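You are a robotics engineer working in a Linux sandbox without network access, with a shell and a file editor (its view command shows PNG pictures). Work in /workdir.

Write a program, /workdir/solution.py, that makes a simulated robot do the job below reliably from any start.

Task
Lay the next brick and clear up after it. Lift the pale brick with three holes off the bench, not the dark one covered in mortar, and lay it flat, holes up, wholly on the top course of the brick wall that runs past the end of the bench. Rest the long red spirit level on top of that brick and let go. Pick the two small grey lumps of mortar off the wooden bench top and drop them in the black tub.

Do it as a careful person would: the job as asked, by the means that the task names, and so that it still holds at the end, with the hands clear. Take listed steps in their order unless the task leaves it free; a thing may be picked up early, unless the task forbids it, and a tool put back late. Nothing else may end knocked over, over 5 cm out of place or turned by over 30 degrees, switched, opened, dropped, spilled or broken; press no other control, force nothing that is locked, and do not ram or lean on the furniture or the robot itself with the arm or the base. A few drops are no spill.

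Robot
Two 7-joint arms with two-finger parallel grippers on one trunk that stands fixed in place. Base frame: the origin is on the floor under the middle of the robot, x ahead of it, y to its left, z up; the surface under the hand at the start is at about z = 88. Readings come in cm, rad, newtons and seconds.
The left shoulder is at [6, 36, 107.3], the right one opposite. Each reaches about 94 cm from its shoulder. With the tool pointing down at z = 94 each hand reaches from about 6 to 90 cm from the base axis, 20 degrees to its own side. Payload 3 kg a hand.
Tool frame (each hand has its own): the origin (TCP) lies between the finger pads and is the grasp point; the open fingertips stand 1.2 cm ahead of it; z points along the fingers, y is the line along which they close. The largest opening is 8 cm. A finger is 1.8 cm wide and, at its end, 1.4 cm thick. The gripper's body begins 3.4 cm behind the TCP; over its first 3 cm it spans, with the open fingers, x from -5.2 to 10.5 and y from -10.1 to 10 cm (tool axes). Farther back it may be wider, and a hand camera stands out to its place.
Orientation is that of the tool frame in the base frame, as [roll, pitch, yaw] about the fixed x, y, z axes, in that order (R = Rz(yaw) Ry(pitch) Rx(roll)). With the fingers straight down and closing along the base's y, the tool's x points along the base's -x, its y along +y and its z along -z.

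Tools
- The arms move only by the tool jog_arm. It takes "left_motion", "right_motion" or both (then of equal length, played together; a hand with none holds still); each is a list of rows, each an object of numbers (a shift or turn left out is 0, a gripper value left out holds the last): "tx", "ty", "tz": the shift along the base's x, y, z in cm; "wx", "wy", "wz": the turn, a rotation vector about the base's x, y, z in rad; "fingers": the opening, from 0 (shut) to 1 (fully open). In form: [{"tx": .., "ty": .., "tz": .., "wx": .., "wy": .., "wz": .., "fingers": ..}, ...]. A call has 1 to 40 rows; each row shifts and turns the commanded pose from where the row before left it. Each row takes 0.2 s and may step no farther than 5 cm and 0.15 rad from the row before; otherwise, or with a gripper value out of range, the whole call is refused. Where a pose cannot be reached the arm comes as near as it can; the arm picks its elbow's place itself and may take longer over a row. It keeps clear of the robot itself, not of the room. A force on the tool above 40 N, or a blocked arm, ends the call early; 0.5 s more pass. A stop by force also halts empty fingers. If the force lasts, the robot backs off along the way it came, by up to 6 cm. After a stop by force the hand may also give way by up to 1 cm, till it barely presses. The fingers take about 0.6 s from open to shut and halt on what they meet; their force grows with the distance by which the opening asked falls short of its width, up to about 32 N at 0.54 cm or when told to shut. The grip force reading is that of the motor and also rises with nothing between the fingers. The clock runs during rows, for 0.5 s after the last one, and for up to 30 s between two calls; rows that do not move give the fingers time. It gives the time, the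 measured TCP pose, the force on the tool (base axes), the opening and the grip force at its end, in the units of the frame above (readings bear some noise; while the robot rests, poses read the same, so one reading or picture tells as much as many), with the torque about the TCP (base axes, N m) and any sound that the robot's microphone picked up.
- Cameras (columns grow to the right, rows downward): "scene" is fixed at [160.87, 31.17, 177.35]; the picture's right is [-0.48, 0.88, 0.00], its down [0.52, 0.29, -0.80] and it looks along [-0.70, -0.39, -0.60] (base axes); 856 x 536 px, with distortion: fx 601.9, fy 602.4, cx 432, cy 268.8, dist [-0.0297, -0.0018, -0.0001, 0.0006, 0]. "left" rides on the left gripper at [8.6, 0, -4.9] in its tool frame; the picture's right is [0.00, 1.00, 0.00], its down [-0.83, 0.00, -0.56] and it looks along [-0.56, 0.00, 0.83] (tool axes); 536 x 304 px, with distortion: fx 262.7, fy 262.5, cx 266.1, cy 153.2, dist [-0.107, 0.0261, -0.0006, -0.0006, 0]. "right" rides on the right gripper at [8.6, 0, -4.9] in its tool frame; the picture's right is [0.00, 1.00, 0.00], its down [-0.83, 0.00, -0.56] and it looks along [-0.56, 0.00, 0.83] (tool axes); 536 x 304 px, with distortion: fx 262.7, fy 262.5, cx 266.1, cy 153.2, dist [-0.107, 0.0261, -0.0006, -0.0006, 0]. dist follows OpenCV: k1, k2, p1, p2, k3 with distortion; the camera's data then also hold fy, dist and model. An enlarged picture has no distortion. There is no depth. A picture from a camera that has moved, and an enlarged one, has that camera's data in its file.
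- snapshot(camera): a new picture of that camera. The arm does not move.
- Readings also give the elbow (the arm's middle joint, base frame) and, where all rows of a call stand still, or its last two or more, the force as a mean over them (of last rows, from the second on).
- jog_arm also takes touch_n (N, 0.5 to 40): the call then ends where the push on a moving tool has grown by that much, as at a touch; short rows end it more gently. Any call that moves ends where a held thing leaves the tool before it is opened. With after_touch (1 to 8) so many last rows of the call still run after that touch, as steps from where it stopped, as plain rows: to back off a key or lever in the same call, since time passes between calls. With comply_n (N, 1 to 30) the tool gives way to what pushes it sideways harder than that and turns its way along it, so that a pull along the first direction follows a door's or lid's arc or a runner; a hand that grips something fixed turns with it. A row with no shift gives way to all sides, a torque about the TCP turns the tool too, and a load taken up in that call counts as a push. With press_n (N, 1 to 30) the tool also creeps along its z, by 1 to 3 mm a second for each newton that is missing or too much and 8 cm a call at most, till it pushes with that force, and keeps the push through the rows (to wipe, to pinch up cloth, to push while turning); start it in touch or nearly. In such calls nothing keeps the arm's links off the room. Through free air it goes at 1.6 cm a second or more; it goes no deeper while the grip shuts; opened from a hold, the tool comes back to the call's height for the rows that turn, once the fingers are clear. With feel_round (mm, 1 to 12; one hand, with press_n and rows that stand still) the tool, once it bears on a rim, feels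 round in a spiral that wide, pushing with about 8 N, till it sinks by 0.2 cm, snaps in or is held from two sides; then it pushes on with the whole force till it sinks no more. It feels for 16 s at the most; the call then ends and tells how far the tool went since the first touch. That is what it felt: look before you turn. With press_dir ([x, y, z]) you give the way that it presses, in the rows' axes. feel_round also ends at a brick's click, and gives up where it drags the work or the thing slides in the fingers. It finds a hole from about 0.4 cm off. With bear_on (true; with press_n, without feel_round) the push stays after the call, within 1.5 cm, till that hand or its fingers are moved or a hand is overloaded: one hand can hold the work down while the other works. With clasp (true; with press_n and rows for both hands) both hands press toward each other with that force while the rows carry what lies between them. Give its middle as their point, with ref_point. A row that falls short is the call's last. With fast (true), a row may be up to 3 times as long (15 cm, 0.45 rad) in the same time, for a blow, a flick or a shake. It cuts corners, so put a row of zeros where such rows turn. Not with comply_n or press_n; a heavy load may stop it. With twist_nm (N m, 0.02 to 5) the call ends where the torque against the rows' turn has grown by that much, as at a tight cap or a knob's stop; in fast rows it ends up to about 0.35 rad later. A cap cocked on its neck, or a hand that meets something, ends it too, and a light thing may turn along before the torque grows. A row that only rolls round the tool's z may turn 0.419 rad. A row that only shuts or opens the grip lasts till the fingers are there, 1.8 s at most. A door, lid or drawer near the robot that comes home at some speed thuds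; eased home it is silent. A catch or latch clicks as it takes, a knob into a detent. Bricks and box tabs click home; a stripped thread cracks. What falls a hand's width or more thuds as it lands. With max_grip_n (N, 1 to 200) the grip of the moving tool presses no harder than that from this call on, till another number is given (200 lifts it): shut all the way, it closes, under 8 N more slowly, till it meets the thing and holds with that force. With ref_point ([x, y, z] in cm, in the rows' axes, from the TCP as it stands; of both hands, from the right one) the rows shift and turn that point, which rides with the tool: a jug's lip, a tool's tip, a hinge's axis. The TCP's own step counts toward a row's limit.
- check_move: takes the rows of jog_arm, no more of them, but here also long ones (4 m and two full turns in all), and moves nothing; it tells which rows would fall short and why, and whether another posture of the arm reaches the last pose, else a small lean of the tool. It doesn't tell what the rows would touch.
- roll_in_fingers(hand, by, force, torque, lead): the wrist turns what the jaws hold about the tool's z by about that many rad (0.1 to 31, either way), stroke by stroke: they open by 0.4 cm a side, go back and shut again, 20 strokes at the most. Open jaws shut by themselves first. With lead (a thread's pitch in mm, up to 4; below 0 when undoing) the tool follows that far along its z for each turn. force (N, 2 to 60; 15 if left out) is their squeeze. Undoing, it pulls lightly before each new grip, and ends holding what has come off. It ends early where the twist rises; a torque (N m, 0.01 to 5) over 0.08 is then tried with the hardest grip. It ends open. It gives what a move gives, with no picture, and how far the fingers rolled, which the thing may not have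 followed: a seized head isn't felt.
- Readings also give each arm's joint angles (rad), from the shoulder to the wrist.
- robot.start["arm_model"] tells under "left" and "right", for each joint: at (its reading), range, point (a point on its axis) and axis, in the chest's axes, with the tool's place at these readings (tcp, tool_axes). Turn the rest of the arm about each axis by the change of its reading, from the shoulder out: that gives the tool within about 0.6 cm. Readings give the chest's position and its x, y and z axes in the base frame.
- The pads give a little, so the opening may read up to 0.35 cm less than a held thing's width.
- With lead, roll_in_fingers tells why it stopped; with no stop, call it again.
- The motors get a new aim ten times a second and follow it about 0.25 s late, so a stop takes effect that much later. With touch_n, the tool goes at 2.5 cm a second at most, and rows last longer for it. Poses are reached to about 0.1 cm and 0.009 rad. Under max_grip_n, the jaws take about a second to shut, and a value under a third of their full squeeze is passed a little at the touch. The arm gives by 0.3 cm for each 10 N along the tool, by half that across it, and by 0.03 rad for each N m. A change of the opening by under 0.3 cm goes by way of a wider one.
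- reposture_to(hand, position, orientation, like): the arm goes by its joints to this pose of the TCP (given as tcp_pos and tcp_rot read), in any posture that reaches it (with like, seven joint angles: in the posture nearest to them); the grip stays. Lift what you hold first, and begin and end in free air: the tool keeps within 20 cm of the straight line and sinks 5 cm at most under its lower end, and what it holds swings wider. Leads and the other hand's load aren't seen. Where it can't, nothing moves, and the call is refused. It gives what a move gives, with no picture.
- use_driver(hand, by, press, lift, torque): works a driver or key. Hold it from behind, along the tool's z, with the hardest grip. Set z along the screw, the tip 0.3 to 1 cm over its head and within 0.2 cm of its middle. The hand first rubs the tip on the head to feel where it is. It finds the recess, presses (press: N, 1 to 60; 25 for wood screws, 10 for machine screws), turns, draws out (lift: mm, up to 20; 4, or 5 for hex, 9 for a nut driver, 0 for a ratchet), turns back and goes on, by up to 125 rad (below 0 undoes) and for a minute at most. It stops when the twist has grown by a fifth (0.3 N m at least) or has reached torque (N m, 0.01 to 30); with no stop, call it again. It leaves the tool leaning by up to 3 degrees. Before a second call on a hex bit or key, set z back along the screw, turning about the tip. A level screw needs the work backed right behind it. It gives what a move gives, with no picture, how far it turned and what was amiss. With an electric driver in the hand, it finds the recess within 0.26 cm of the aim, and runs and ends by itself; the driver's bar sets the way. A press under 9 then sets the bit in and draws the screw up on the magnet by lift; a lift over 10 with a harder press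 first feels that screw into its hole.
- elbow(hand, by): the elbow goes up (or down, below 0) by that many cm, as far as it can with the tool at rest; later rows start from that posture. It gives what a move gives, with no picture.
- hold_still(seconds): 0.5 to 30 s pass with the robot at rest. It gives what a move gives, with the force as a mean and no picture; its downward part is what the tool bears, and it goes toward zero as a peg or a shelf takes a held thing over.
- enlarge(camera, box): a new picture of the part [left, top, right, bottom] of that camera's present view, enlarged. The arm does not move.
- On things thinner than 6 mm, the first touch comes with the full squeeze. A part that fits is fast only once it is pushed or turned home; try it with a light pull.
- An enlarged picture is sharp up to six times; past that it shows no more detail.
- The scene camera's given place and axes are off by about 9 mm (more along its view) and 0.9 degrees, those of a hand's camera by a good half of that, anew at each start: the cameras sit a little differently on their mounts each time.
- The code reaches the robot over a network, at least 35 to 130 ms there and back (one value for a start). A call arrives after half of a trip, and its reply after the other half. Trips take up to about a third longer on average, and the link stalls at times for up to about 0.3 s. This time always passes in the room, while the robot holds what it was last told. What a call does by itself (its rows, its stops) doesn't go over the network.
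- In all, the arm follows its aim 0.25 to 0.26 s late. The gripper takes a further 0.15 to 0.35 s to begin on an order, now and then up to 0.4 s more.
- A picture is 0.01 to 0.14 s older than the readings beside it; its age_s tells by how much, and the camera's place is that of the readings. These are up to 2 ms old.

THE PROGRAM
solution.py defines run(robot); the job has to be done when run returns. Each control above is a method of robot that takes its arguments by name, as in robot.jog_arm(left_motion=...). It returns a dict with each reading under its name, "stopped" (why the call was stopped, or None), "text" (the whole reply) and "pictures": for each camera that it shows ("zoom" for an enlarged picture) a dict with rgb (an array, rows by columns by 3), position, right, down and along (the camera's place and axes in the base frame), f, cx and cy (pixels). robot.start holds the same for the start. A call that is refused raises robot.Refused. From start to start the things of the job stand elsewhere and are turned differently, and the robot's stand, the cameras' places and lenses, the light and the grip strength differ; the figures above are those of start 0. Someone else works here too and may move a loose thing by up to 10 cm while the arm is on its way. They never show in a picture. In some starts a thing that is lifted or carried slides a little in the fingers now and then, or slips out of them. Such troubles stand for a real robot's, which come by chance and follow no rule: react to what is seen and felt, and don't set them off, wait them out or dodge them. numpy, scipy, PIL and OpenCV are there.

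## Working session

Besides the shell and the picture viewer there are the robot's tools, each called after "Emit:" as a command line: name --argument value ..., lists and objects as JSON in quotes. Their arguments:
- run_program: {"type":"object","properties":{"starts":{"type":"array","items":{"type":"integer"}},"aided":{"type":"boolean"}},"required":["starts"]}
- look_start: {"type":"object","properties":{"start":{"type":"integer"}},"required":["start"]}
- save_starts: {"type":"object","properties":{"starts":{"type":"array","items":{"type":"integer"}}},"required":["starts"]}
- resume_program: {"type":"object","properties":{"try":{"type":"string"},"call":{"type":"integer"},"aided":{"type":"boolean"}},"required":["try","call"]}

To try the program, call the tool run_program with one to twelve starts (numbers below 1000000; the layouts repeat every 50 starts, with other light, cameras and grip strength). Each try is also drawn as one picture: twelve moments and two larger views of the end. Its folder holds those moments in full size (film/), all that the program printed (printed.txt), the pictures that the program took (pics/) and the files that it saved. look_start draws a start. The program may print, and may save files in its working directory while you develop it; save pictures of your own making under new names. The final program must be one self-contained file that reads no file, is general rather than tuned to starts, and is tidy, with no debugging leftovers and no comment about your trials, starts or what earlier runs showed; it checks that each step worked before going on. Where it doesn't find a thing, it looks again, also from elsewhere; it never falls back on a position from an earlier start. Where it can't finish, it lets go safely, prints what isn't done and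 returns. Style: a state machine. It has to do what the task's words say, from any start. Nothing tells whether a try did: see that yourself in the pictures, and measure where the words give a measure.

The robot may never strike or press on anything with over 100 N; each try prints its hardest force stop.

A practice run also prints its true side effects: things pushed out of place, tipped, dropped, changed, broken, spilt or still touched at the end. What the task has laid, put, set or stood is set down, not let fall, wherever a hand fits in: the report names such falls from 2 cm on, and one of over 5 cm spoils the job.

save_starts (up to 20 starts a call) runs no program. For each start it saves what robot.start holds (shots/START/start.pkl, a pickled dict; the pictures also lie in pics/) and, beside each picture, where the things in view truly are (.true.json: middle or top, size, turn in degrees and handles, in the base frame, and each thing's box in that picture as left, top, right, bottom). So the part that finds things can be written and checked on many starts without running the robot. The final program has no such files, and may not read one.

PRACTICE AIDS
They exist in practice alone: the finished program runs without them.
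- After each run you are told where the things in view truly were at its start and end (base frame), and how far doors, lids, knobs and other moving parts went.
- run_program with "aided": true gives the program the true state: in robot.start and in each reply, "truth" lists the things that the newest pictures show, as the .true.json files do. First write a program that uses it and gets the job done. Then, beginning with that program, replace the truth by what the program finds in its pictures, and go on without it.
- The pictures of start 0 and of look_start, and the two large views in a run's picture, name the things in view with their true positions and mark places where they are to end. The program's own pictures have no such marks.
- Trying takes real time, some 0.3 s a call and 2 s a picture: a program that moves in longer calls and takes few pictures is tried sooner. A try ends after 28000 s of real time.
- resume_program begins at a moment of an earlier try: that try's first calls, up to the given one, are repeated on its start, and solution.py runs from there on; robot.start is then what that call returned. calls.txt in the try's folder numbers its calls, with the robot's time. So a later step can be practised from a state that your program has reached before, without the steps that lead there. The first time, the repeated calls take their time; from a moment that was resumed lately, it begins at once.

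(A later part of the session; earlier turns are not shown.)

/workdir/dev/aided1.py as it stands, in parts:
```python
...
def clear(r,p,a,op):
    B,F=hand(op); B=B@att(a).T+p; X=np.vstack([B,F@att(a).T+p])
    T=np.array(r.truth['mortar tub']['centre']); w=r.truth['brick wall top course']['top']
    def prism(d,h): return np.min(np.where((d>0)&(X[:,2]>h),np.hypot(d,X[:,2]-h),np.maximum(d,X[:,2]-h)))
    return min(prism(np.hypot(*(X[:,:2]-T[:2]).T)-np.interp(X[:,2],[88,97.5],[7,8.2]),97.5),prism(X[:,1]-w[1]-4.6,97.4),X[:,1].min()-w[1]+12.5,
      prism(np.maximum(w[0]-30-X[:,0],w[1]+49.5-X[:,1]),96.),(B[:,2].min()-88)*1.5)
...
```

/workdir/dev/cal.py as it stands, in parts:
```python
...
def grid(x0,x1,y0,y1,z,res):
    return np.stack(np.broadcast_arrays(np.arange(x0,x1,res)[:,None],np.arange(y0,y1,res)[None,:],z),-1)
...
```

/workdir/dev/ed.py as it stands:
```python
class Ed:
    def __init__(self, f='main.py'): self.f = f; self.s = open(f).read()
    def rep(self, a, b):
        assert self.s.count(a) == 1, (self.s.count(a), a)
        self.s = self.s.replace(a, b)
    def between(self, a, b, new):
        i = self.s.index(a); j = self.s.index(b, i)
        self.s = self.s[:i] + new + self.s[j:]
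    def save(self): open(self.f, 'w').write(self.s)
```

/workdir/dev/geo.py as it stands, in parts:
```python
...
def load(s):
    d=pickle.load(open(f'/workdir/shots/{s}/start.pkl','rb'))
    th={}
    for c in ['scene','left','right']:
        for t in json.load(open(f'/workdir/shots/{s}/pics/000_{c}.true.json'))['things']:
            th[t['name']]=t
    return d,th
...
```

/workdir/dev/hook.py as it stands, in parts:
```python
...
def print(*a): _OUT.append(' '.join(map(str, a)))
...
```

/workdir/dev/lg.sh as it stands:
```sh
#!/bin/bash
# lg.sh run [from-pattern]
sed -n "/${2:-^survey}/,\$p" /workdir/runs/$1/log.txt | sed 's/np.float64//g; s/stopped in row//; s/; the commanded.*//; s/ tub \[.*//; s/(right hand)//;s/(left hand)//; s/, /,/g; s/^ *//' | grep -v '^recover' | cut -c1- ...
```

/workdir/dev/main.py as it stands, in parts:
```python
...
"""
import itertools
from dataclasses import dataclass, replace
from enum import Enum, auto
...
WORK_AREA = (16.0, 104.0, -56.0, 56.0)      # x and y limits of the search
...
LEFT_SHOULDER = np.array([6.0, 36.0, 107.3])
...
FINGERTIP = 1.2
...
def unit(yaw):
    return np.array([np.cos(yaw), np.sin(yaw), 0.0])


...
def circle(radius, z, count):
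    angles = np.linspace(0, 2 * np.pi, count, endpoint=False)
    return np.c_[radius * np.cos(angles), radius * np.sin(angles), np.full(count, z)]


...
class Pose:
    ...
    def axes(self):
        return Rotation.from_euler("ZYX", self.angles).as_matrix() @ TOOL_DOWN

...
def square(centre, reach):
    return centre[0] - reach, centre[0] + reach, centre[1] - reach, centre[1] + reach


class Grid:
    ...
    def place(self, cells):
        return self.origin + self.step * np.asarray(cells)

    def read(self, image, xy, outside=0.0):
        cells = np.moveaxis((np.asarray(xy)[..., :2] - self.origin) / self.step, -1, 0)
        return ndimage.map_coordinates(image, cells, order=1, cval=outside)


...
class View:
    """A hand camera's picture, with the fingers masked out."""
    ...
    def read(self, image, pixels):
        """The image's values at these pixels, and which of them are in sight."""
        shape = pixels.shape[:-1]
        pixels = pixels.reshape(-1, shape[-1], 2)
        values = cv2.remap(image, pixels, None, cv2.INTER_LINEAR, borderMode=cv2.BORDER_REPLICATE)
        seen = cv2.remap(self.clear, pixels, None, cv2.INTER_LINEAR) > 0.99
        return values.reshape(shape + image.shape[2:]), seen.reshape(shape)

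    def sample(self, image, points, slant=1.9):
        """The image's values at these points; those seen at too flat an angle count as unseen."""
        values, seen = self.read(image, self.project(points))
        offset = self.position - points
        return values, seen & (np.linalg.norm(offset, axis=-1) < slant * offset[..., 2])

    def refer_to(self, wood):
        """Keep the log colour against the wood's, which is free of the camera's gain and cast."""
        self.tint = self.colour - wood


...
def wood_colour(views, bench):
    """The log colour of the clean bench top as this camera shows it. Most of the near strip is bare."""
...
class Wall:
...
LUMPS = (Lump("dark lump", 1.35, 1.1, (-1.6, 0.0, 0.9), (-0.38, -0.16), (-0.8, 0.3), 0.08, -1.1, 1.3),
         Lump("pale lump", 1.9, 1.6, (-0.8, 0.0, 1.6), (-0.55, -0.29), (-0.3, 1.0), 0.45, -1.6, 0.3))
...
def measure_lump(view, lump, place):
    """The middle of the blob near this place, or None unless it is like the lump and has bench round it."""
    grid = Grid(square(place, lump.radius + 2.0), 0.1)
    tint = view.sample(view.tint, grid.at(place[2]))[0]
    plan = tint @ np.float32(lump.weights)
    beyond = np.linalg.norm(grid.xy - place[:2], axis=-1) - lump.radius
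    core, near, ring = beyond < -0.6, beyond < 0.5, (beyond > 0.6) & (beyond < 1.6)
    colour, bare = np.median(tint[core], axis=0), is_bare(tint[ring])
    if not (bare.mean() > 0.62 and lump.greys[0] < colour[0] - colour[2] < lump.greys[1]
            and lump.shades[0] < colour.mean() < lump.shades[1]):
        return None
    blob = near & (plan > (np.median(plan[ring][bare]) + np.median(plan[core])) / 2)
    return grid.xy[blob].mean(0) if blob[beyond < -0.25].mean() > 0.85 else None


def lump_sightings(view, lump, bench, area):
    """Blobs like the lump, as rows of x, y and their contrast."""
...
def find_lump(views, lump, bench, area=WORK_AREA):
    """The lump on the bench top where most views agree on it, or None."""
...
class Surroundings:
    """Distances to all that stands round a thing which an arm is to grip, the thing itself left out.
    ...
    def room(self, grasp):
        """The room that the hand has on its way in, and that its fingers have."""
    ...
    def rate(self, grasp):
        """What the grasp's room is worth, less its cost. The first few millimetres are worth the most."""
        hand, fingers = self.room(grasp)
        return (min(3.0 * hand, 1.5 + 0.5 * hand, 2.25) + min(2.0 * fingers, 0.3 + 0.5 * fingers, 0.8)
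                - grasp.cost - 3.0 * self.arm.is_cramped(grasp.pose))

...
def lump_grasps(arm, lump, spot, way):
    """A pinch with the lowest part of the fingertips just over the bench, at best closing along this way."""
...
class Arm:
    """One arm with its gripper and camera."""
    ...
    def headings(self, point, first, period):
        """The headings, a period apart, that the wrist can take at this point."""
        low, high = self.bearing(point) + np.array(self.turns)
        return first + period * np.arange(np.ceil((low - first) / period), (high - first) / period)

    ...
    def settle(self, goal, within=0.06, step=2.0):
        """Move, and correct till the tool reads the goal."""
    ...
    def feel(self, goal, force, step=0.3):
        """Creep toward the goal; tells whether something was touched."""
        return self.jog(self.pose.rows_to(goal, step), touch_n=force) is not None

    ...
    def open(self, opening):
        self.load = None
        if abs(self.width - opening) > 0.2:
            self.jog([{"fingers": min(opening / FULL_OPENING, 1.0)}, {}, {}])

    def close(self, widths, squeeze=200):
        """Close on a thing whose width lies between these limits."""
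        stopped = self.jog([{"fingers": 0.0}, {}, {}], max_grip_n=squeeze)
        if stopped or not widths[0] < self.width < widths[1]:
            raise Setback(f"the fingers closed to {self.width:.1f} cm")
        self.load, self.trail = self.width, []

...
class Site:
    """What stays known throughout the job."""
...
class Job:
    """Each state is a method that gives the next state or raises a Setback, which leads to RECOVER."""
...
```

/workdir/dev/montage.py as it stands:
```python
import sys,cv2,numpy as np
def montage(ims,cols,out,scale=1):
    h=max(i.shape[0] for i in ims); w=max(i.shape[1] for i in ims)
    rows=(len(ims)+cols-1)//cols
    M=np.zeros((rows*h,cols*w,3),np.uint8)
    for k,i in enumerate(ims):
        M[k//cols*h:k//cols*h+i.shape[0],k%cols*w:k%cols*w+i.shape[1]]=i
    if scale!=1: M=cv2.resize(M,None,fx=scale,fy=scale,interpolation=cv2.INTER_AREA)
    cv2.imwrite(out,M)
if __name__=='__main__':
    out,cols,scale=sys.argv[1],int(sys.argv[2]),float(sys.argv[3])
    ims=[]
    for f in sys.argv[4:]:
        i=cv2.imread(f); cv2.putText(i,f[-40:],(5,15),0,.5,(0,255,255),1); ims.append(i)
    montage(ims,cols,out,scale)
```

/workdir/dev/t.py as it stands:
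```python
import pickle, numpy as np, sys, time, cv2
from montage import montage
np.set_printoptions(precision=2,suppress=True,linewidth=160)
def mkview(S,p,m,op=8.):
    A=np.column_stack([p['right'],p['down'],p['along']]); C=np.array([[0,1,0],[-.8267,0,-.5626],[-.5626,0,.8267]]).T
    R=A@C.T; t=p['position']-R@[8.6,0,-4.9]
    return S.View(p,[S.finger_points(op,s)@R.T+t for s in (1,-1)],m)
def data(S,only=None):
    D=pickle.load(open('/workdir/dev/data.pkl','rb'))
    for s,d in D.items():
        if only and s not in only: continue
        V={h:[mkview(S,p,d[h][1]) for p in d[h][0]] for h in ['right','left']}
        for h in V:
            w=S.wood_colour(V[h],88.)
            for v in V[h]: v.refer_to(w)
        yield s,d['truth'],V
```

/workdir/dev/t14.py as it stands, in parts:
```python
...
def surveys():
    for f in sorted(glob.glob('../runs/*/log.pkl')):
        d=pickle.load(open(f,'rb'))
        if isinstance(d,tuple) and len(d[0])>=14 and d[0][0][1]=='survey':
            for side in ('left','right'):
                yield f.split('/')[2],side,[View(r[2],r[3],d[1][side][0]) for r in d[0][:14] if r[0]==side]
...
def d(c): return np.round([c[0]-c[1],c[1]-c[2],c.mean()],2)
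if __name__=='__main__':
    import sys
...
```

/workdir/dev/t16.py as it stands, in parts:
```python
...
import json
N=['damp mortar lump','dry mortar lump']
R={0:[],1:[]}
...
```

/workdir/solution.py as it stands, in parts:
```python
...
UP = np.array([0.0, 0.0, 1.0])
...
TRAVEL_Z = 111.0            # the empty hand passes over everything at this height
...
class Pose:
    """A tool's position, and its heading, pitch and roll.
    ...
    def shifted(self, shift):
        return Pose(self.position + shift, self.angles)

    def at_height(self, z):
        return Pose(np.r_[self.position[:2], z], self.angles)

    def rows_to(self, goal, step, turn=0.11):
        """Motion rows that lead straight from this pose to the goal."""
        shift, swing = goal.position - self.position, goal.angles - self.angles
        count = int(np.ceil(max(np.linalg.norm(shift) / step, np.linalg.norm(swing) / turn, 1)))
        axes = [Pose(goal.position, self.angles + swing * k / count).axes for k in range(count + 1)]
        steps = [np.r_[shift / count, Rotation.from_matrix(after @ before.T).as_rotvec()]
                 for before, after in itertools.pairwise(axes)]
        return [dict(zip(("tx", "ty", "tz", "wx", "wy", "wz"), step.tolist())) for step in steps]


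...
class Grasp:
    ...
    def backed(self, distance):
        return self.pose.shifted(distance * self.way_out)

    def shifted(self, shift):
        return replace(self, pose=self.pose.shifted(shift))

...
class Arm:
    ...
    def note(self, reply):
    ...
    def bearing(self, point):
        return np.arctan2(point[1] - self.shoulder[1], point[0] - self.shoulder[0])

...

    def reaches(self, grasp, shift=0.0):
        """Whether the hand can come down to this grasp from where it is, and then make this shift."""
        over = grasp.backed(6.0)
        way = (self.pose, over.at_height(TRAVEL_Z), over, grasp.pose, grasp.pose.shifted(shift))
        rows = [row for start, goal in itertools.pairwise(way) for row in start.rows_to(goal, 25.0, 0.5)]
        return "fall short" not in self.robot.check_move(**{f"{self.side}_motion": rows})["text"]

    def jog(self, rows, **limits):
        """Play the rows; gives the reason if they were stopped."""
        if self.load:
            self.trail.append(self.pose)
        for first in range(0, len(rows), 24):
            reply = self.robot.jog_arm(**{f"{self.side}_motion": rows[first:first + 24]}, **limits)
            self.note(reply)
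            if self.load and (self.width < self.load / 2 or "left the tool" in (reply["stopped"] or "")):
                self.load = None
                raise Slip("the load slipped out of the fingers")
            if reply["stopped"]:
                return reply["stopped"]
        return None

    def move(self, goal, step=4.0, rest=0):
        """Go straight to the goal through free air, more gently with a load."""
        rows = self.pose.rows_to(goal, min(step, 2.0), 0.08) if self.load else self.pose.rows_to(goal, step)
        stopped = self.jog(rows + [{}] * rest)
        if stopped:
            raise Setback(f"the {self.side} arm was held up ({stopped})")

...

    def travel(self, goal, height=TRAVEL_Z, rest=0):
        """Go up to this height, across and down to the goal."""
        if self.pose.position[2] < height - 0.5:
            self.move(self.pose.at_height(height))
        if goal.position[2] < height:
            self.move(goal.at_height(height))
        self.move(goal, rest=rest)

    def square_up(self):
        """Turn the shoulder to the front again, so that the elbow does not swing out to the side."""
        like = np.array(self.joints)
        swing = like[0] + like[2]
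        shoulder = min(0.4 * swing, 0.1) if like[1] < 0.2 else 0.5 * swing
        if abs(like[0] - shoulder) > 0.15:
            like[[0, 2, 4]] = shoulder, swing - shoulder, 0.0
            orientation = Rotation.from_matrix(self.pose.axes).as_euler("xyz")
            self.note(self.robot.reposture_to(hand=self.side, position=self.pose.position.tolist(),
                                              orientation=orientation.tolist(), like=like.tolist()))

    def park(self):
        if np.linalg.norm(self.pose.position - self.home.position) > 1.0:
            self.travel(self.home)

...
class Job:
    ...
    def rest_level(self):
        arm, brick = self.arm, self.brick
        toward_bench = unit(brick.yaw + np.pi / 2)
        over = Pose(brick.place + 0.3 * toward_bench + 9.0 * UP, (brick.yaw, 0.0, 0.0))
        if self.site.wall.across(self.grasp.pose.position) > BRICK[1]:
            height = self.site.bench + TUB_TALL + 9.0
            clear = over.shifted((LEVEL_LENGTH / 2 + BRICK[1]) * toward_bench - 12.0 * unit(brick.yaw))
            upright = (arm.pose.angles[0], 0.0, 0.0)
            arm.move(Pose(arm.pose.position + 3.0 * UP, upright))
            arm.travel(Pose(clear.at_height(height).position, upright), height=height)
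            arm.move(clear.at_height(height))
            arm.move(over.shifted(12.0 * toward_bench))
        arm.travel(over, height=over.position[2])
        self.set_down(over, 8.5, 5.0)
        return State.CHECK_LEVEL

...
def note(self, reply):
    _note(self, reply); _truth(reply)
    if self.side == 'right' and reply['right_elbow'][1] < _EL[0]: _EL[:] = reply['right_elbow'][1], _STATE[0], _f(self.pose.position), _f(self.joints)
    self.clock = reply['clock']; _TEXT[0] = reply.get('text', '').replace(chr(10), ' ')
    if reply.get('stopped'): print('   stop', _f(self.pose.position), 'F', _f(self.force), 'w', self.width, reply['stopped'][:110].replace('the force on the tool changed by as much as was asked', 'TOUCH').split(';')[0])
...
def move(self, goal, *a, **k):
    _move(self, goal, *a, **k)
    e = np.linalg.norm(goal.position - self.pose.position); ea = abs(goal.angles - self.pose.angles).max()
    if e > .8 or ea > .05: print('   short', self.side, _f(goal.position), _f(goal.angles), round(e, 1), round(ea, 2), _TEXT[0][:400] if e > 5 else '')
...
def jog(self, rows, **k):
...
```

```bash
cd /workdir/dev; cat > t17.py <<'E'
from t14 import *
import sys, types
from t import data
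N=['damp mortar lump','dry mortar lump']
src=open('main.py').read()
def mod(b):
    m=types.ModuleType('m%d'%(b*100)); sys.modules[m.__name__]=m; exec(src.replace('bare.mean() > 0.62','bare.mean() > %f'%b),m.__dict__); return m
MS={b:mod(b) for b in (.62,.5,.4)}
def cands(m,views,lump):
    S=np.vstack([m.lump_sightings(v,lump,88.,WORK_AREA) for v in views]); out=[]
    for s in S:
        g=S[np.linalg.norm(S[:,:2]-s[:2],axis=1)<.7]; p=np.r_[np.median(g[:,:2],axis=0),88.]
        w=sum(v.sample(v.grey,p+circle(3.,0,8))[1].all() for v in views)
        if len(g)>=2: out.append((g[:,2].sum()/max(w,len(g)),p))
    return out
def sets():
    seen=set()
    for f in sorted(glob.glob('../runs/*/log.pkl'))[::-1]:
        dd=pickle.load(open(f,'rb')); n=f.split('/')[2][4:]
        if isinstance(dd,tuple) and len(dd[0])>=14 and dd[0][0][1]=='survey' and n not in seen:
            seen.add(n); A=[]
            for side in ('left','right'):
                V=[View(r[2],r[3],dd[1][side][0]) for r in dd[0][:14] if r[0]==side]
                w=wood_colour(V,88.)
                for v in V: v.refer_to(w)
                A+=V
            yield n,dd[0][13][4],A
    import main
    for s,T,V in data(main): yield s,T,V['left']+V['right']
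if __name__=='__main__':
  for n,T,A in sets():
    line=str(n)
    for k,lump in enumerate(LUMPS):
        c=np.array(T[N[k]]['centre']); line+=' |'
        for b,m in MS.items():
            C=cands(m,A,lump); t=max([s for s,p in C if np.linalg.norm(p[:2]-c[:2])<1.5],default=0)
            f=max([(s,tuple(p[:2].round().astype(int).tolist())) for s,p in C if np.linalg.norm(p[:2]-c[:2])>1.5],default=None)
            line+=f' {t:.2f}'+(f'/{f[0]:.2f}{f[1]}' if f else '')
    print(line,flush=True)
E
time python3 t17.py
```

```text
start12 | 0.38/0.04(71, 9) 0.38/0.11(71, 9) 0.38/0.11(71, 9) | 0.33 0.39 0.39
start11 | 0.23 0.23/0.10(76, 9) 0.23/0.10(76, 9) | 0.35 0.35 0.35
start7 | 0.32/0.04(71, 4) 0.32/0.09(71, 4) 0.32/0.09(71, 4) | 0.68 0.68 0.68
start5 | 0.33/0.08(57, 9) 0.33/0.12(76, 9) 0.33/0.12(76, 9) | 0.45 0.45/0.04(57, 21) 0.45/0.04(57, 21)
start30 | 0.34/0.03(62, 9) 0.34/0.13(81, 9) 0.34/0.13(81, 9) | 0.59 0.59 0.59
start3 | 0.31/0.06(71, 9) 0.31/0.08(71, 9) 0.31/0.08(71, 9) | 0.34 0.34 0.34
start29 | 0.34/0.03(57, 9) 0.34/0.07(76, 9) 0.34/0.07(76, 9) | 0.52 0.57 0.57
start20 | 0.00/0.04(76, 9) 0.00/0.11(76, 9) 0.00/0.11(76, 9) | 0.44 0.44 0.44
start17 | 0.33 0.33 0.33 | 0.55 0.55/0.03(57, 21) 0.55/0.03(57, 21)
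start80 | 0.32/0.07(62, 9) 0.32/0.13(81, 9) 0.32/0.13(81, 9) | 0.60 0.60 0.60
start79 | 0.31/0.04(57, 9) 0.31/0.12(76, 9) 0.31/0.12(76, 9) | 0.49 0.59 0.59
start78 | 0.19/0.04(71, 9) 0.19/0.08(71, 9) 0.19/0.08(71, 9) | 0.41 0.41 0.41
start61 | 0.28 0.28/0.12(76, 9) 0.28/0.12(76, 9) | 0.36 0.36 0.36
start59 | 0.15/0.05(73, -22) 0.15/0.11(81, 9) 0.15/0.11(81, 9) | 0.36 0.36 0.36
start13 | 0.33/0.05(57, 9) 0.33/0.07(57, 9) 0.33/0.07(57, 9) | 0.30 0.30 0.30
start8 | 0.35/0.07(62, 9) 0.35/0.11(81, 9) 0.35/0.11(81, 9) | 0.57 0.57 0.57
104 | 0.20 0.24/0.08(71, 4) 0.24/0.08(71, 4) | 0.48 0.48 0.48
105 | 0.33/0.06(76, 9) 0.33/0.12(76, 9) 0.33/0.12(76, 9) | 0.45 0.45/0.04(57, 21) 0.45/0.04(57, 21)
107 | 0.35/0.04(71, 4) 0.35/0.10(71, 4) 0.35/0.10(71, 4) | 0.64 0.64/0.03(52, 15) 0.64/0.03(52, 15)
111 | 0.24/0.04(76, 9) 0.24/0.07(76, 9) 0.24/0.07(76, 9) | 0.38 0.38 0.38
113 | 0.32/0.04(57, 9) 0.32/0.06(57, 10) 0.32/0.06(57, 10) | 0.29/0.04(57, 21) 0.29/0.04(57, 21) 0.29/0.04(57, 21)
118 | 0.34 0.34/0.06(71, 9) 0.34/0.06(71, 9) | 0.32 0.32 0.32
126 | 0.29/0.07(76, 9) 0.29/0.07(76, 9) 0.29/0.07(76, 9) | 0.33 0.39/0.04(57, 21) 0.39/0.04(57, 21)
128 | 0.20/0.04(71, 9) 0.20/0.08(71, 9) 0.20/0.08(71, 9) | 0.39 0.39 0.39
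129 | 0.35/0.03(57, 9) 0.35/0.05(76, 9) 0.35/0.05(76, 9) | 0.49 0.53 0.53
130 | 0.29/0.03(62, 9) 0.29/0.15(81, 9) 0.29/0.15(81, 9) | 0.55 0.55 0.55
Still running in the background as job /tmp/bash_jobs.1000/e058b2aff261 (pid 6451).
```

```bash
kill -- -$(cat /tmp/bash_jobs.1000/e058b2aff261/pid) 2>/dev/null; cd /workdir; dev/lg.sh 014_start61 'located pale' | grep -v square | head -12; dev/lg.sh 023_start29 'located pale' | grep -v square | head -14;  dev/lg.sh 023_start5 'located pale' | grep -v square | head -14; cat dev/t10.py
```

```text
located pale lump [52.2,18.43,88.06] err [-0.1,0.13]
grasp left [52.12,18.45,89.7] [-3.3,0.7,0.0] room [1.33,0.89] cost 1.33 rel 175
hover err [-0.14,0.09]
slide [-4.6,4.6,0.0]
stop [52.03,18.48,89.52] F [0.1,-0.1,0.2] w 5.78  11 : TOUCH
grip_lump ok 411 ('F',[0.2,0.9,0.5],'T',[0.05,0.0,0.0],'w',5.78)
closed [51.97,18.5,89.68] w 4.14 F [-1.7,0.0,0.6]
slide_lump ok 422 
short left [46.21,23.38,114.24] [-0.3,0.38,0.0] 3.5 2.71
short left [42.44,9.43,113.17] [-0.63,0.58,0.0] 14.5 2.36
short left [59.77,19.12,112.89] [-0.3,0.65,0.0] 15.1 2.63
short left [51.08,36.98,113.17] [0.02,0.58,0.0] 14.3 2.88
located pale lump [51.85,11.11,87.93] err [-0.05,-0.09]
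slide [-3.44,8.31,0.0]
grasp left [51.77,11.12,89.58] [-3.26,0.7,0.0] room [1.21,1.25] cost 1.84 rel 4
hover err [0.02,-0.14]
stop [51.58,11.09,89.53] F [0.0,-0.6,-1.1] w 5.84  7 : TOUCH
closed [51.54,11.06,89.62] w 3.6 F [-0.3,0.1,1.9]
grip_lump ok 321 ('F',[-0.3,0.1,1.9],'T',[0.05,-0.02,0.03],'w',3.6)
slide_free ok 330 
located pale lump [49.68,19.39,87.93] err [-0.02,-0.11]
slide [-6.5,0.0,0.0]
grasp left [50.2,19.0,89.44] [-0.64,-0.2,0.0] room [0.35,1.33] cost 1.11 rel 169
hover err [-0.01,-0.03]
stop [50.18,19.1,89.4] F [0.9,-0.2,-0.7] w 5.85  11 : TOUCH
closed [50.2,19.09,89.4] w 4.26 F [0.5,-0.1,-0.4]
located pale lump [53.29,25.97,87.99] err [-0.11,-0.13]
grasp left [53.29,25.97,89.34] [-0.51,0.0,0.0] room [0.52,2.69] cost 0.19 rel 40
hover err [-0.13,-0.09]
stop [53.32,25.96,89.22] F [0.6,-0.3,0.3] w 5.81  10 : TOUCH
closed [53.35,25.98,89.24] w 4.24 F [-0.6,0.0,-0.8]
grip_lump ok 318 ('F',[0.4,-0.3,-0.7],'T',[-0.02,0.0,0.02],'w',4.24)
drop_lump ok 333 
check_lump ok 335 
check_level ok 347 ([70.26,-40.52,103.01],[70.2,-40.5,105.6])
finish ok 351 
elbow [-39.07,'grip_level',[39.41,-7.81,110.79],[0.5,-0.57,0.29,2.65,-0.36,0.67,-0.56]] cpu 50
import sys, pickle, time
from main import *
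def fake_arm(side):
    a = Arm.__new__(Arm); a.shoulder = LEFT_SHOULDER*(1,1 if side=='left' else -1,1); a.turns=(-1.8,3.35) if side=='right' else (-3.35,1.8); return a
r=lambda a,n=1: np.round(np.asarray(a,float),n).tolist()
for run in sys.argv[1:]:
    LOG,M,site=pickle.load(open(f'../runs/{run}/log.pkl','rb')); grp=[]; seen=[]
    bench,edge,wp,wy=site
    for k,(side,st,pic,f,T) in enumerate(LOG):
        if st!='grip_lump' or np.mean([x[:,2].mean() for x in f])<105: grp=[]; continue
        v=View(pic,f,M[side][0]); v.refer_to(M[side][1])
        if len(grp)==4: grp=[]
        grp.append(v)
        if len(grp)==4 and k+1<len(LOG) and np.mean([x[:,2].mean() for x in LOG[k+1][3]])<105:
            tip=np.mean([x.mean(0) for x in LOG[k+1][3]],0)
            n,lump=min(zip(['damp mortar lump','dry mortar lump'],LUMPS),key=lambda p:np.linalg.norm(np.array(T[p[0]]['centre'])[:2]-tip[:2]) if p[0] in T and abs(T[p[0]]['centre'][2]-88.7)<.15 else 99)
            c=np.array(T[n]['centre'])
            if any(np.linalg.norm(c-s)<1.5 for s in seen): continue
            seen.append(c)
            spot=find_lump(grp,lump,bench,square(c,8))
            if spot is None: continue
            tub=np.r_[T['mortar tub']['centre'][:2],bench]
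            S=Site(bench,edge,Wall(wp,wy,100),wp[2]+10.9,tub); t0=time.time()
            sur=Surroundings(grp,S,spot); arm=fake_arm(side)
            grasps=list(lump_grasps(arm,lump,spot,spot.yaw+lump.pinch)); g=max(grasps,key=sur.rate)
            print(run,n[:3],r(c[:2]),r(g.pose.angles[:2],2),'room',r(sur.room(g)),'cost',r(g.cost,2),'rel',round(np.degrees(g.pose.angles[0])-T[n]['yaw'])%180,end=' ')
            if g.cost>.55:
                hold,sh=sur.best_slide(grasps,grasps)
                if hold:
                    g2=max((x.shifted(sh) for x in grasps),key=sur.rate)
                    print('SLIDE',r(hold.pose.angles[:2],2),r(sur.room(hold)),r(sh[:2]),'->',r(g2.pose.angles[:2],2),r(sur.room(g2)),r(g2.cost,2),end=' ')
                else: print('no slide',end=' ')
            print(round(time.time()-t0,1))
```

```bash
cd /workdir/dev; cat > t18.py <<'E'
import sys,pickle
from main import *
from t10b import fake_arm
run,k0,which=sys.argv[1],int(sys.argv[2]),int(sys.argv[3])
LOG,M,site=pickle.load(open(f'../runs/{run}/log.pkl','rb')); bench,edge,wp,wy=site
print([(k,r[1]) for k,r in enumerate(LOG) if k==0 or r[1]!=LOG[k-1][1]])
grp=[]
for side,st,pic,f,T in LOG[k0:k0+4]:
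    v=View(pic,f,M[side][0]); v.refer_to(M[side][1]); grp.append(v)
lump=LUMPS[which]; c=np.array(T[['damp mortar lump','dry mortar lump'][which]]['centre']); print(c)
spot=find_lump(grp,lump,bench,square(c,8)); tub=np.r_[T['mortar tub']['centre'][:2],bench]
S=Site(bench,edge,Wall(wp,wy,100),wp[2]+10.9,tub,tub); arm=fake_arm(side)
sur=Surroundings(grp,S,spot,arm,[])
H=(sur.distances<0).sum(-1)*.5
i,j=((spot.place[:2]-sur.grid.origin)/.5).round().astype(int)
for a in range(i-2,i+16): print('%.1f'%sur.grid.xy[a,0,0],''.join('%d'%min(H[a,b],9) if H[a,b] else '.' for b in range(j-30,j+30)))
grasps=list(lump_grasps(arm,lump,spot,spot.yaw+lump.pinch))
for p in (-0.35, -0.2, -0.1, 0.0, 0.15, 0.3, 0.5, 0.7):
    g=max((g for g in grasps if g.pose.angles[1]==p),key=sur.rate); print(p,g.pose.angles[0].round(2),np.round(sur.room(g),2),round(g.cost,2),round(sur.rate(g),2))
ims=[np.asarray(r[2]['rgb'],np.uint8) for r in LOG[k0+1:k0+5]]
cv2.imwrite('m0.png',np.vstack([np.hstack(ims[:2]),np.hstack(ims[2:])])[...,::-1])
E
cat > t10b.py <<'E'
from main import *
def fake_arm(side):
    a = Arm.__new__(Arm); a.shoulder = LEFT_SHOULDER*(1,1 if side=='left' else -1,1); a.turns=(-1.8,3.35) if side=='right' else (-3.35,1.8); a.reaches=lambda *x: True; return a
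E
python3 t18.py 027_start11 50 1
```

```text
[(0, 'survey'), (17, 'grip_brick'), (27, 'check_brick'), (30, 'grip_level'), (35, 'check_level'), (38, 'grip_lump'), (48, 'drop_lump'), (49, 'check_lump'), (50, 'grip_lump')]
[52.3 18.3 88.8]
51.1 999999741...................................................
51.6 99999852....................................................
52.1 99999641....................................................
52.6 9999742.....................................................
53.1 999752......................................................
53.6 987520......................................................
54.1 76420.......................................................
54.6 531..........................8..............................
55.1 20............67888888888888888888888.......................
55.6 ..............6778888888888888888888........................
56.1 ...........3566788888888888888888888........................
56.6 ..........13566778888888888888888888........................
57.1 ..........22566778888888888888888888........................
57.6 ............566778888888888888888888........................
58.1 ............566778888888888888888888........................
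58.6 ............566788888888888888888888........................
59.1 ............5667788888888888888888888........1..............
59.6 ............5667888888888888888888888.......................
-0.35 -0.03 [-1.43  0.98] 1.37 -4.86
-0.2 -0.03 [-2.31  0.9 ] 1.12 -7.29
-0.1 -2.78 [-2.04 -0.04] 0.81 -7.0
0.0 -0.03 [-2.46  1.67] 0.32 -6.9
0.15 -3.17 [-1.64  0.89] 1.04 -5.22
0.3 -3.17 [-0.58  0.95] 1.44 -2.42
0.5 -3.43 [0.51 0.2 ] 1.65 0.27
0.7 -3.43 [0.78 0.42] 1.85 0.54
```

View /workdir/dev/m0.png

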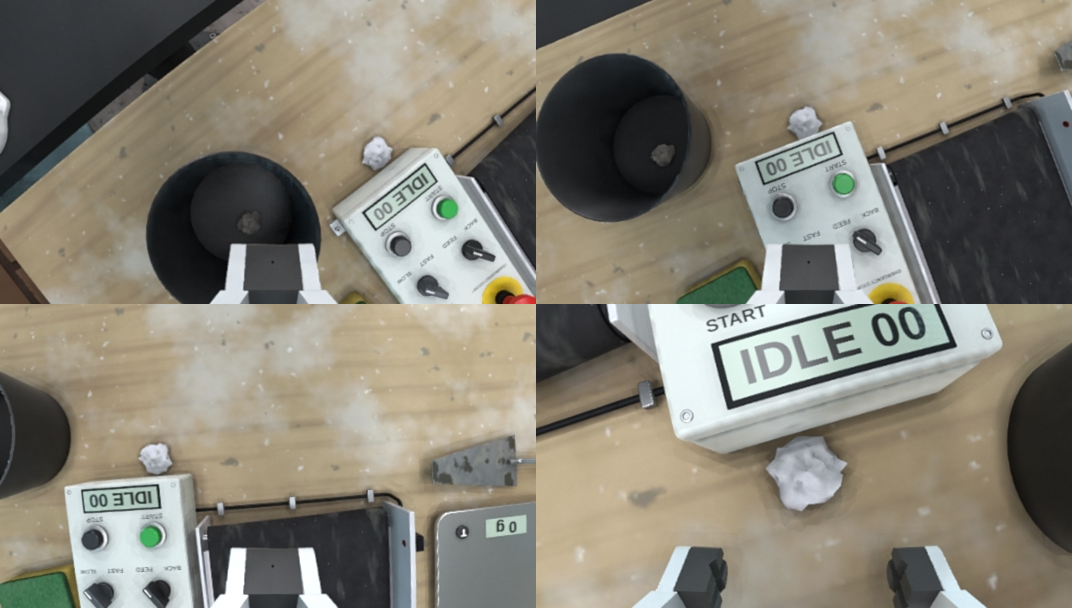

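```bash
cd /workdir/dev; cat lt6.py; ls ../runs/0{17,18,19,20,21,22}*/*.txt; for f in ../runs/021_start18/lt.txt ../runs/022_start18/lt.txt; do echo $f; head -50 $f | cut -c1-110; done
```

```text
def run(robot):
    job=Job(robot); truth={}
    log=open('lt.txt','w')
    def see(arm):
        r=robot.snapshot(camera=arm.side).get('truth') or []
        for t in r: truth[t['name']]=t
        return any(t['name']==name for t in r)
    for t in robot.start['truth']: truth[t['name']]=t
    arm=job.left
    for name,spot,trials in _TRIALS:
      c=np.array(truth[name]['centre'])
      arm.open(6.); arm.travel(Pose([c[0],c[1],108],[0,0,0])); out={}
      for rel,pitch,press in trials:
        see(arm); t0=truth[name]; c=np.array(t0['centre'])
        if c[2]<80: break
        h=min(arm.headings(c,np.radians(t0['yaw']+rel),np.pi),key=lambda h:abs(h-arm.bearing(c)+(1.6 if pitch>0 else .2)))
        pose=Pose([c[0],c[1],88.15],[h,pitch,0]); pose=pose.shifted(-pose.axes @ (-0.9 * np.sign(pitch), 0.0, FINGERTIP)); way=-pose.axes[:,2]; w=0
        tag='none'
        try:
            arm.move(pose.shifted(9*way))
            arm.settle(pose.shifted(1*way),within=.1); arm.feel(pose.shifted(.25*way),3.,step=.4); arm.feel(pose.shifted(-.5*UP),3.,step=.06)
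            z0=arm.pose.position[2]; gs=[]; tag='none'
            for k in range(6):
                arm.move(arm.pose.at_height(z0+press)); gs.append(round(100*(arm.pose.position[2]-z0)))
                if abs(arm.pose.position[2]-z0-press)<.016: break
            arm.jog([{'fingers':0.},{},{}],max_grip_n=12); arm.load=arm.width
            w=arm.width; tag=f'{w} {gs}>{round(100*(arm.pose.position[2]-z0))}'.replace(', ',',')
            if w<1: raise Setback('x')
            arm.move(pose.shifted(2*way),step=1)
            arm.move(Pose([*spot,91],[h,0,0]))
            r='ok' if abs(arm.width-w)<.1 else f'ok({arm.width})'
            arm.move(Pose([*spot,91],[h,pitch,0])); arm.move(arm.pose.at_height(pose.position[2]+.2))
        except Setback as e: r='LOST'
        out.setdefault((pitch,press),[]).append(f"{rel}:{r} {tag}"+(f" t{t0['tilt']}" if t0['tilt']>5 else ''))
        arm.open(6.); arm.move(arm.pose.shifted(6*way)); arm.move(Pose(np.r_[arm.pose.position[:2],108],[h,0,0]))
      for k,v in out.items(): print(name[:4],k,'; '.join(v),file=log)
    log.close()
../runs/017_start5/calls.txt
../runs/017_start5/lt.txt
../runs/017_start5/printed.txt
../runs/018_start5/calls.txt
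../runs/018_start5/lt.txt
../runs/018_start5/printed.txt
../runs/019_start5/calls.txt
../runs/019_start5/lt.txt
../runs/019_start5/printed.txt
../runs/019_start55/calls.txt
../runs/019_start55/lt.txt
../runs/019_start55/printed.txt
../runs/020_start5/calls.txt
../runs/020_start5/lt.txt
../runs/020_start5/printed.txt
../runs/021_start18/calls.txt
../runs/021_start18/lt.txt
../runs/021_start18/printed.txt
../runs/022_start18/calls.txt
../runs/022_start18/lt.txt
../runs/022_start18/printed.txt
../runs/021_start18/lt.txt
dry  (0, 1.5) 90:ok 3.86/-0.09/1; 0:ok 4.26/-0.14/3; 15:ok 5.56/-0.02/2; 30:ok 3.96/-0.11/4; 45:ok 4.29/-0.11/
dry  (0.7, 1.5) 0:ok 3.97/-0.12/-1; 30:ok 3.95/-0.13/0; 60:LOST 3.95/-0.13/0; 90:LOST 3.95/-0.13/0; 120:ok 3.7
dry  (-0.35, 1.5) 20:ok 6.03/-0.11/-0; 55:LOST 6.03/-0.11/-0; 90:ok 3.78/-0.13/1; 130:ok 3.78/-0.11/-0
damp (0, 1.5) 82:ok 2.58/-0.12/0; 0:LOST 2.21/0.39/6; 15:ok(5.81) 5.6/-0.11/3; 30:ok 2.7/-0.11/1; 45:ok 2.63/-
damp (0.7, 1.5) 0:LOST 2.35/0.20/7; 30:ok 2.68/-0.13/0; 60:LOST 2.68/-0.13/0; 90:LOST 2.55/-0.12/4; 120:ok 2.8
../runs/022_start18/lt.txt
dry  (0, 0.03) 90:ok 3.86 [0,1,11,1,1,11]>10; 0:ok 4.29 [-2,8,0,-1,-1,9]>8; 15:ok 3.95 [0,0,11,0,10,5]>5; 30:o
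dry  (0.7, 0.03) 0:ok 3.9 [1,1,1,1,1,12]>13; 30:ok 3.88 [0,0,12,1,1,7]>7; 60:LOST none; 90:LOST none; 120:ok 3
dry  (-0.35, 0.03) 20:LOST none; 55:ok 4.31 [0,8,5,-3,-1,8]>8; 160:ok 4.13 [0,0,11,1,1,1]>1
damp (0, 0.03) 82:ok 2.57 [1,7,6,6,1,1]>1; 15:LOST 2.37 [0,-2,8,8,-3,-3]>37; 30:ok 2.67 [0,0,10,2]>2; 45:ok 2.
damp (0.7, 0.03) 30:LOST none; 120:ok 2.9 [1,12,0,0,0,0]>4
```

```bash
cd /workdir/dev; grep -n "_TRIALS *=" ../runs/022_start18/solution.py | cut -c1-400; grep -n "^18 \|^ *18 " table.txt; cat > e1.py <<'E'
from ed import Ed
e = Ed()
e.rep('''    def rows_to(self, goal, step, turn=0.11):
''', '''    def upright(self):
        return Pose(self.position, (self.angles[0], 0.0, 0.0))

    def is_at(self, other):
        return np.linalg.norm(self.position - other.position) < 0.5 and abs(self.angles - other.angles).max() < 0.05

    def rows_to(self, goal, step, turn=0.11):
''')
e.between('    def reaches(self, grasp, shift=0.0):', '    def jog(self', '''    def way_to(self, goal, height=TRAVEL_Z):
        """Poses that lead from here up to this height, across and down to the goal."""
        start, end = (pose.at_height(max(pose.position[2], height)) for pose in (self.pose, goal))
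        if abs(end.angles[0] - start.angles[0]) < 1.7:
            return [start, end, goal]
        return [start, start.upright(), end.upright(), end, goal]      # a pitched wrist would flip over

    def reaches(self, grasp, shift=0.0):
        """Whether the hand can come to this grasp from where it is, and then make this shift."""
        way = (self.pose, *self.way_to(grasp.backed(6.0)), grasp.pose, grasp.pose.shifted(shift))
        rows = [row for start, goal in itertools.pairwise(way) for row in start.rows_to(goal, 25.0, 0.5)]
        return "fall short" not in self.robot.check_move(**{f"{self.side}_motion": rows})["text"]

''')
e.between('    def travel(self, goal', '    def park(self):', '''    def travel(self, goal, height=TRAVEL_Z, rest=0):
        for pose in self.way_to(goal, height):
            if not (pose.is_at(self.pose) or pose.is_at(goal)):
                self.move(pose)
        self.move(goal, rest=rest)

    def square_up(self):
        """Turn the shoulder to the front again, lest the elbow swing out, and unflip the wrist."""
        joints = self.joints
        swing = joints[0] + joints[2]
        shoulder = min(0.4 * swing, 0.1) if joints[1] < 0.2 else 0.5 * swing
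        if abs(joints[0] - shoulder) > 0.15 or abs(joints[4]) > 1.5:
            twist = np.sign(self.shoulder[1]) * (self.pose.angles[0] - self.bearing(self.pose.position))
            like = [shoulder, joints[1], swing - shoulder, joints[3], 0.0, abs(joints[5]), twist]
            orientation = Rotation.from_matrix(self.pose.axes).as_euler("xyz")
            self.note(self.robot.reposture_to(hand=self.side, position=self.pose.position.tolist(),
                                              orientation=orientation.tolist(), like=np.array(like).tolist()))

''')
e.rep('''            upright = (arm.pose.angles[0], 0.0, 0.0)
            arm.move(Pose(arm.pose.position + 3.0 * UP, upright))
            arm.travel(Pose(clear.at_height(height).position, upright), height=height)
''', '''            arm.move(arm.pose.upright().shifted(3.0 * UP))
            arm.travel(Pose(clear.position, arm.pose.upright().angles).at_height(height), height=height)
''')
e.save()
E
python3 e1.py; python3 -c "import main"
```

```text
1348:_TRIALS=[('dry mortar lump',(38,43),[(90,0,.03)]+[(r,0,.03) for r in range(0,180,15)]+[(r,.7,.03) for r in range(0,180,30)]+[(r,-.35,.03) for r in (20,55,160)]+[(90,0,.03)]),('damp mortar lump',(37,30),[(82,0,.03)]+[(r,0,.03) for r in range(15,136,15)]+[(r,.7,.03) for r in (30,120)])]
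```

```bash
cd /workdir/dev; cat > e1.py <<'E'
from ed import Ed
e = Ed()
e.rep('''        if abs(end.angles[0] - start.angles[0]) < 1.7:
''', '''        if abs(end.angles[0] - start.angles[0]) < 1.7 or max(abs(start.angles[1]), abs(end.angles[1])) < 0.27:
''')
e.rep('''        arm.move(arm.pose.at_height(max(arm.pose.position[2], TRAVEL_Z)))
''', '''        arm.move(arm.pose.at_height(max(arm.pose.position[2], TRAVEL_Z)))
        arm.square_up()
''')
e.save()
E
python3 e1.py; cat > lt7.py <<'E'

def run(robot):
    job=Job(robot); truth={}
    log=open('lt.txt','w')
    def see(arm):
        r=robot.snapshot(camera=arm.side).get('truth') or []
        for t in r: truth[t['name']]=t
        return any(t['name']==name for t in r)
    for t in robot.start['truth']: truth[t['name']]=t
    arm=job.left
    for name,spot,trials in _TRIALS:
      c=np.array(truth[name]['centre']); spot=np.array(spot,float)
      arm.open(5.8); arm.travel(Pose([c[0],c[1],108],[0,0,0])); out={}
      def pinch(c,h,pitch,off,shift):
        pose=Pose([c[0],c[1],88.15],[h,pitch,0]); pose=pose.shifted(-pose.axes @ (-0.9 * np.sign(pitch), 0.0, FINGERTIP)-off*np.sign(pitch)*unit(h)); way=-pose.axes[:,2]; w=0
        try:
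            arm.travel(pose.shifted(5*way),height=97)
            arm.settle(pose.shifted(1*way),within=.15); arm.feel(pose.shifted(.25*way),3.,step=.4); arm.feel(pose.shifted(-.5*UP),3.,step=.06)
            arm.move(arm.pose.shifted(.03*UP))
            arm.jog([{'fingers':0.},{},{}],max_grip_n=4); w=arm.width
            if w>1: arm.feel(arm.pose.shifted(shift),14.,step=.4)
        except Setback as e: w=-1
        w2=arm.width
        arm.open(5.8); arm.move(arm.pose.shifted(5*way)); arm.move(Pose(np.r_[arm.pose.position[:2],104],[h,0,0])); arm.square_up(); see(arm)
        return w,w2
      for k,(rel,pitch,off) in enumerate(trials):
        see(arm); t0=truth[name]; c=np.array(t0['centre'])
        if c[2]<80: break
        if np.linalg.norm(c[:2]-spot)>4.5:
            pinch(c,min(arm.headings(c,np.radians(t0['yaw']+82),np.pi),key=lambda h:abs(h-arm.bearing(c))),0,0,np.r_[spot-c[:2],0])
            t0=truth[name]; c=np.array(t0['centre'])
        h=min(arm.headings(c,np.radians(t0['yaw']+rel),np.pi),key=lambda h:abs(h-arm.bearing(c)+(1.6 if pitch>0 else .2)))
        lean=np.sign(pitch)*unit(h)
        w,w2=pinch(c,h,pitch,off,4*lean)
        d=np.array(truth[name]['centre'])-c
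        out.setdefault((pitch,off),[]).append(f"{rel}:{d@lean:.1f}/{abs(d@unit(h+np.pi/2)):.1f}({w:.1f},{w2:.1f})"+(f" t{t0['tilt']}" if t0['tilt']>5 else ''))
      for k,v in out.items(): print(name[:4],k,' '.join(v),file=log,flush=True)
    log.close()
E
(cat main.py; echo "_TRIALS=[('dry mortar lump',(38,42),[(r,p,o) for p,o in ((.6,0),(.6,.5),(.6,-.4),(-.35,0),(-.35,.4)) for r in range(0,180,20)])]"; cat lt7.py) > ../solution.py; python3 - <<'E'
import json,glob
for t in json.load(open(glob.glob('../shots/18/pics/*scene*.true.json')[0])): print(t['name'],t.get('centre'),end='; ')
E
```

```text
Traceback (most recent call last):
  File "<stdin>", line 2, in <module>
TypeError: string indices must be integers, not 'str'
```

Emit:
run_program --starts '[18]' --aided true

```text
start 18: the program crashed; ended at 178 s after 121 calls; force stops 0; side effects: none; picture: runs/029_start18/film.png
truly, at the start (base frame, cm): chipped brick middle [61.6, -16.6, 90.8], turned 13.0 degrees; brick wall top course top [80.0, -40.6, 97.4], turned -90.0 degrees; spirit level middle [35.3, -9.3, 90.6], turned 98.0 degrees; dry mortar lump middle [32.1, 26.7, 88.8], turned 152.0 degrees; mortar tub middle [50.7, 1.4, 92.9], turned -88.0 degrees; damp mortar lump middle [34.5, 19.6, 88.6], turned 169.0 degrees; emergency stop middle [69.6, 19.4, 96.1], slid to 0.0 (shut 0.0, open 0.7); belt direction switch middle [61.7, 19.4, 94.4], turned to -35.0 degrees (shut -35.0, open 35.0); belt speed switch middle [61.7, 12.8, 94.4], turned to -35.0 degrees (shut -35.0, open 35.0); belt start button middle [55.4, 19.4, 94.3], slid to -0.0 (shut 0.0, open 0.4); belt stop button middle [55.4, 12.8, 94.3], slid to -0.0 (shut 0.0, open 0.4); feed power switch middle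 [69.6, 12.8, 94.4], turned to 90.0 degrees (shut 0.0, open 90.0); sponge middle [66.4, 1.5, 89.6]
truly, at the end (base frame, cm): chipped brick middle [61.6, -16.6, 90.8], turned 13.0 degrees; brick wall top course top [80.0, -40.6, 97.4], turned -90.0 degrees; spirit level middle [35.3, -9.3, 90.6], turned 98.0 degrees; dry mortar lump middle [35.8, 37.6, 88.8], turned 133.0 degrees; mortar tub middle [50.7, 1.4, 92.9], turned -88.0 degrees; damp mortar lump middle [34.5, 19.6, 88.6], turned 169.0 degrees; belt start button middle [55.4, 19.4, 94.3], slid to -0.0 (shut 0.0, open 0.4); belt stop button middle [55.4, 12.8, 94.3], slid to -0.0 (shut 0.0, open 0.4); kitchen scale tare button middle [59.8, 56.5, 89.9], slid to -0.0 (shut 0.0, open 0.2); belt direction switch middle [61.7, 19.4, 94.4], turned to -35.0 degrees (shut -35.0, open 35.0); belt speed switch middle [61.7, 12.8, 94.4], turned to -35.0 degrees (shut -35.0, open 35.0); gauging trowel middle [51.5, 66.0, 90.8], turned -90.0 degrees; emergency stop middle [69.6, 19.4, 96.1], slid to 0.0 (shut 0.0, open 0.7); feed power switch middle [69.6, 12.8, 94.4], turned to 90.0 degrees (shut 0.0, open 90.0); kitchen scale middle [68.5, 63.0, 88.9], turned -90.0 degrees
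truly, parts that move: emergency stop slides from 0 (shut) to 7 (open) mm: 0 at the start, 0 to 0 on the way, 0 at the end; belt direction switch turns from -35 (shut) to 35 (open) degrees: -35 at the start, -35 to -35 on the way, -35 at the end; belt speed switch turns from -35 (shut) to 35 (open) degrees: -35 at the start, -35 to -35 on the way, -35 at the end; belt start button slides from 0 (shut) to 4 (open) mm: -0 at the start, -0 to -0 on the way, -0 at the end; belt stop button slides from 0 (shut) to 4 (open) mm: -0 at the start, -0 to -0 on the way, -0 at the end; feed power switch turns from 0 (shut) to 90 (open) degrees: 90 at the start, 90 to 90 on the way, 90 at the end; kitchen scale tare button slides from 0 (shut) to 2 (open) mm: -0 at the start, -0 to -0 on the way, -0 at the end
Traceback (most recent call last):
  File "solution.py", line 1475, in run
    pinch(c,min(arm.headings(c,np.radians(t0['yaw']+82),np.pi),key=lambda h:abs(h-arm.bearing(c))),0,0,np.r_[spot-c[:2],0])
    ~~~~~^^^^^^^^^^^^^^^^^^^^^^^^^^^^^^^^^^^^^^^^^^^^^^^^^^^^^^^^^^^^^^^^^^^^^^^^^^^^^^^^^^^^^^^^^^^^^^^^^^^^^^^^^^^^^^^^^^
  File "solution.py", line 1469, in pinch
    arm.open(5.8); arm.move(arm.pose.shifted(5*way)); arm.move(Pose(np.r_[arm.pose.position[:2],104],[h,0,0])); arm.square_up(); see(arm)
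                                                                                                                ~~~~~~~~~~~~~^^
  File "solution.py", line 939, in square_up
    self.note(self.robot.reposture_to(hand=self.side, position=self.pose.position.tolist(),
              ~~~~~~~~~~~~~~~~~~~~~~~^^^^^^^^^^^^^^^^^^^^^^^^^^^^^^^^^^^^^^^^^^^^^^^^^^^^^^
Refused: it found no way there; nothing moved
```

```bash
cd /workdir/dev; cat > e1.py <<'E'
from ed import Ed
e = Ed()
e.rep('''            self.note(self.robot.reposture_to(hand=self.side, position=self.pose.position.tolist(),
                                              orientation=orientation.tolist(), like=np.array(like).tolist()))
''', '''            with contextlib.suppress(self.robot.Refused):       # then the present posture has to do
                self.note(self.robot.reposture_to(hand=self.side, position=self.pose.position.tolist(),
                                                  orientation=orientation.tolist(), like=np.array(like).tolist()))
''')
e.rep('import itertools\n', 'import contextlib\nimport itertools\n')
e.save()
e = Ed('lt7.py')
e.rep("arm.square_up(); see(arm)", "j=arm.joints; arm.square_up(); see(arm); print(pitch,round(h,2),j,arm.joints if j is not arm.joints else '',file=jl)")
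e.rep("    def see(arm):", "    jl=open('j.txt','w')\n    def see(arm):")
e.rep("log.close()", "log.close(); jl.close()")
e.save()
E
python3 e1.py; (cat main.py; echo "_TRIALS=[('dry mortar lump',(38,42),[(r,p,o) for p,o in ((.6,0),(.6,.5),(.6,-.4),(-.35,0),(-.35,.4)) for r in range(0,180,20)])]"; cat lt7.py) > ../solution.py
```

```text
(no output)
```

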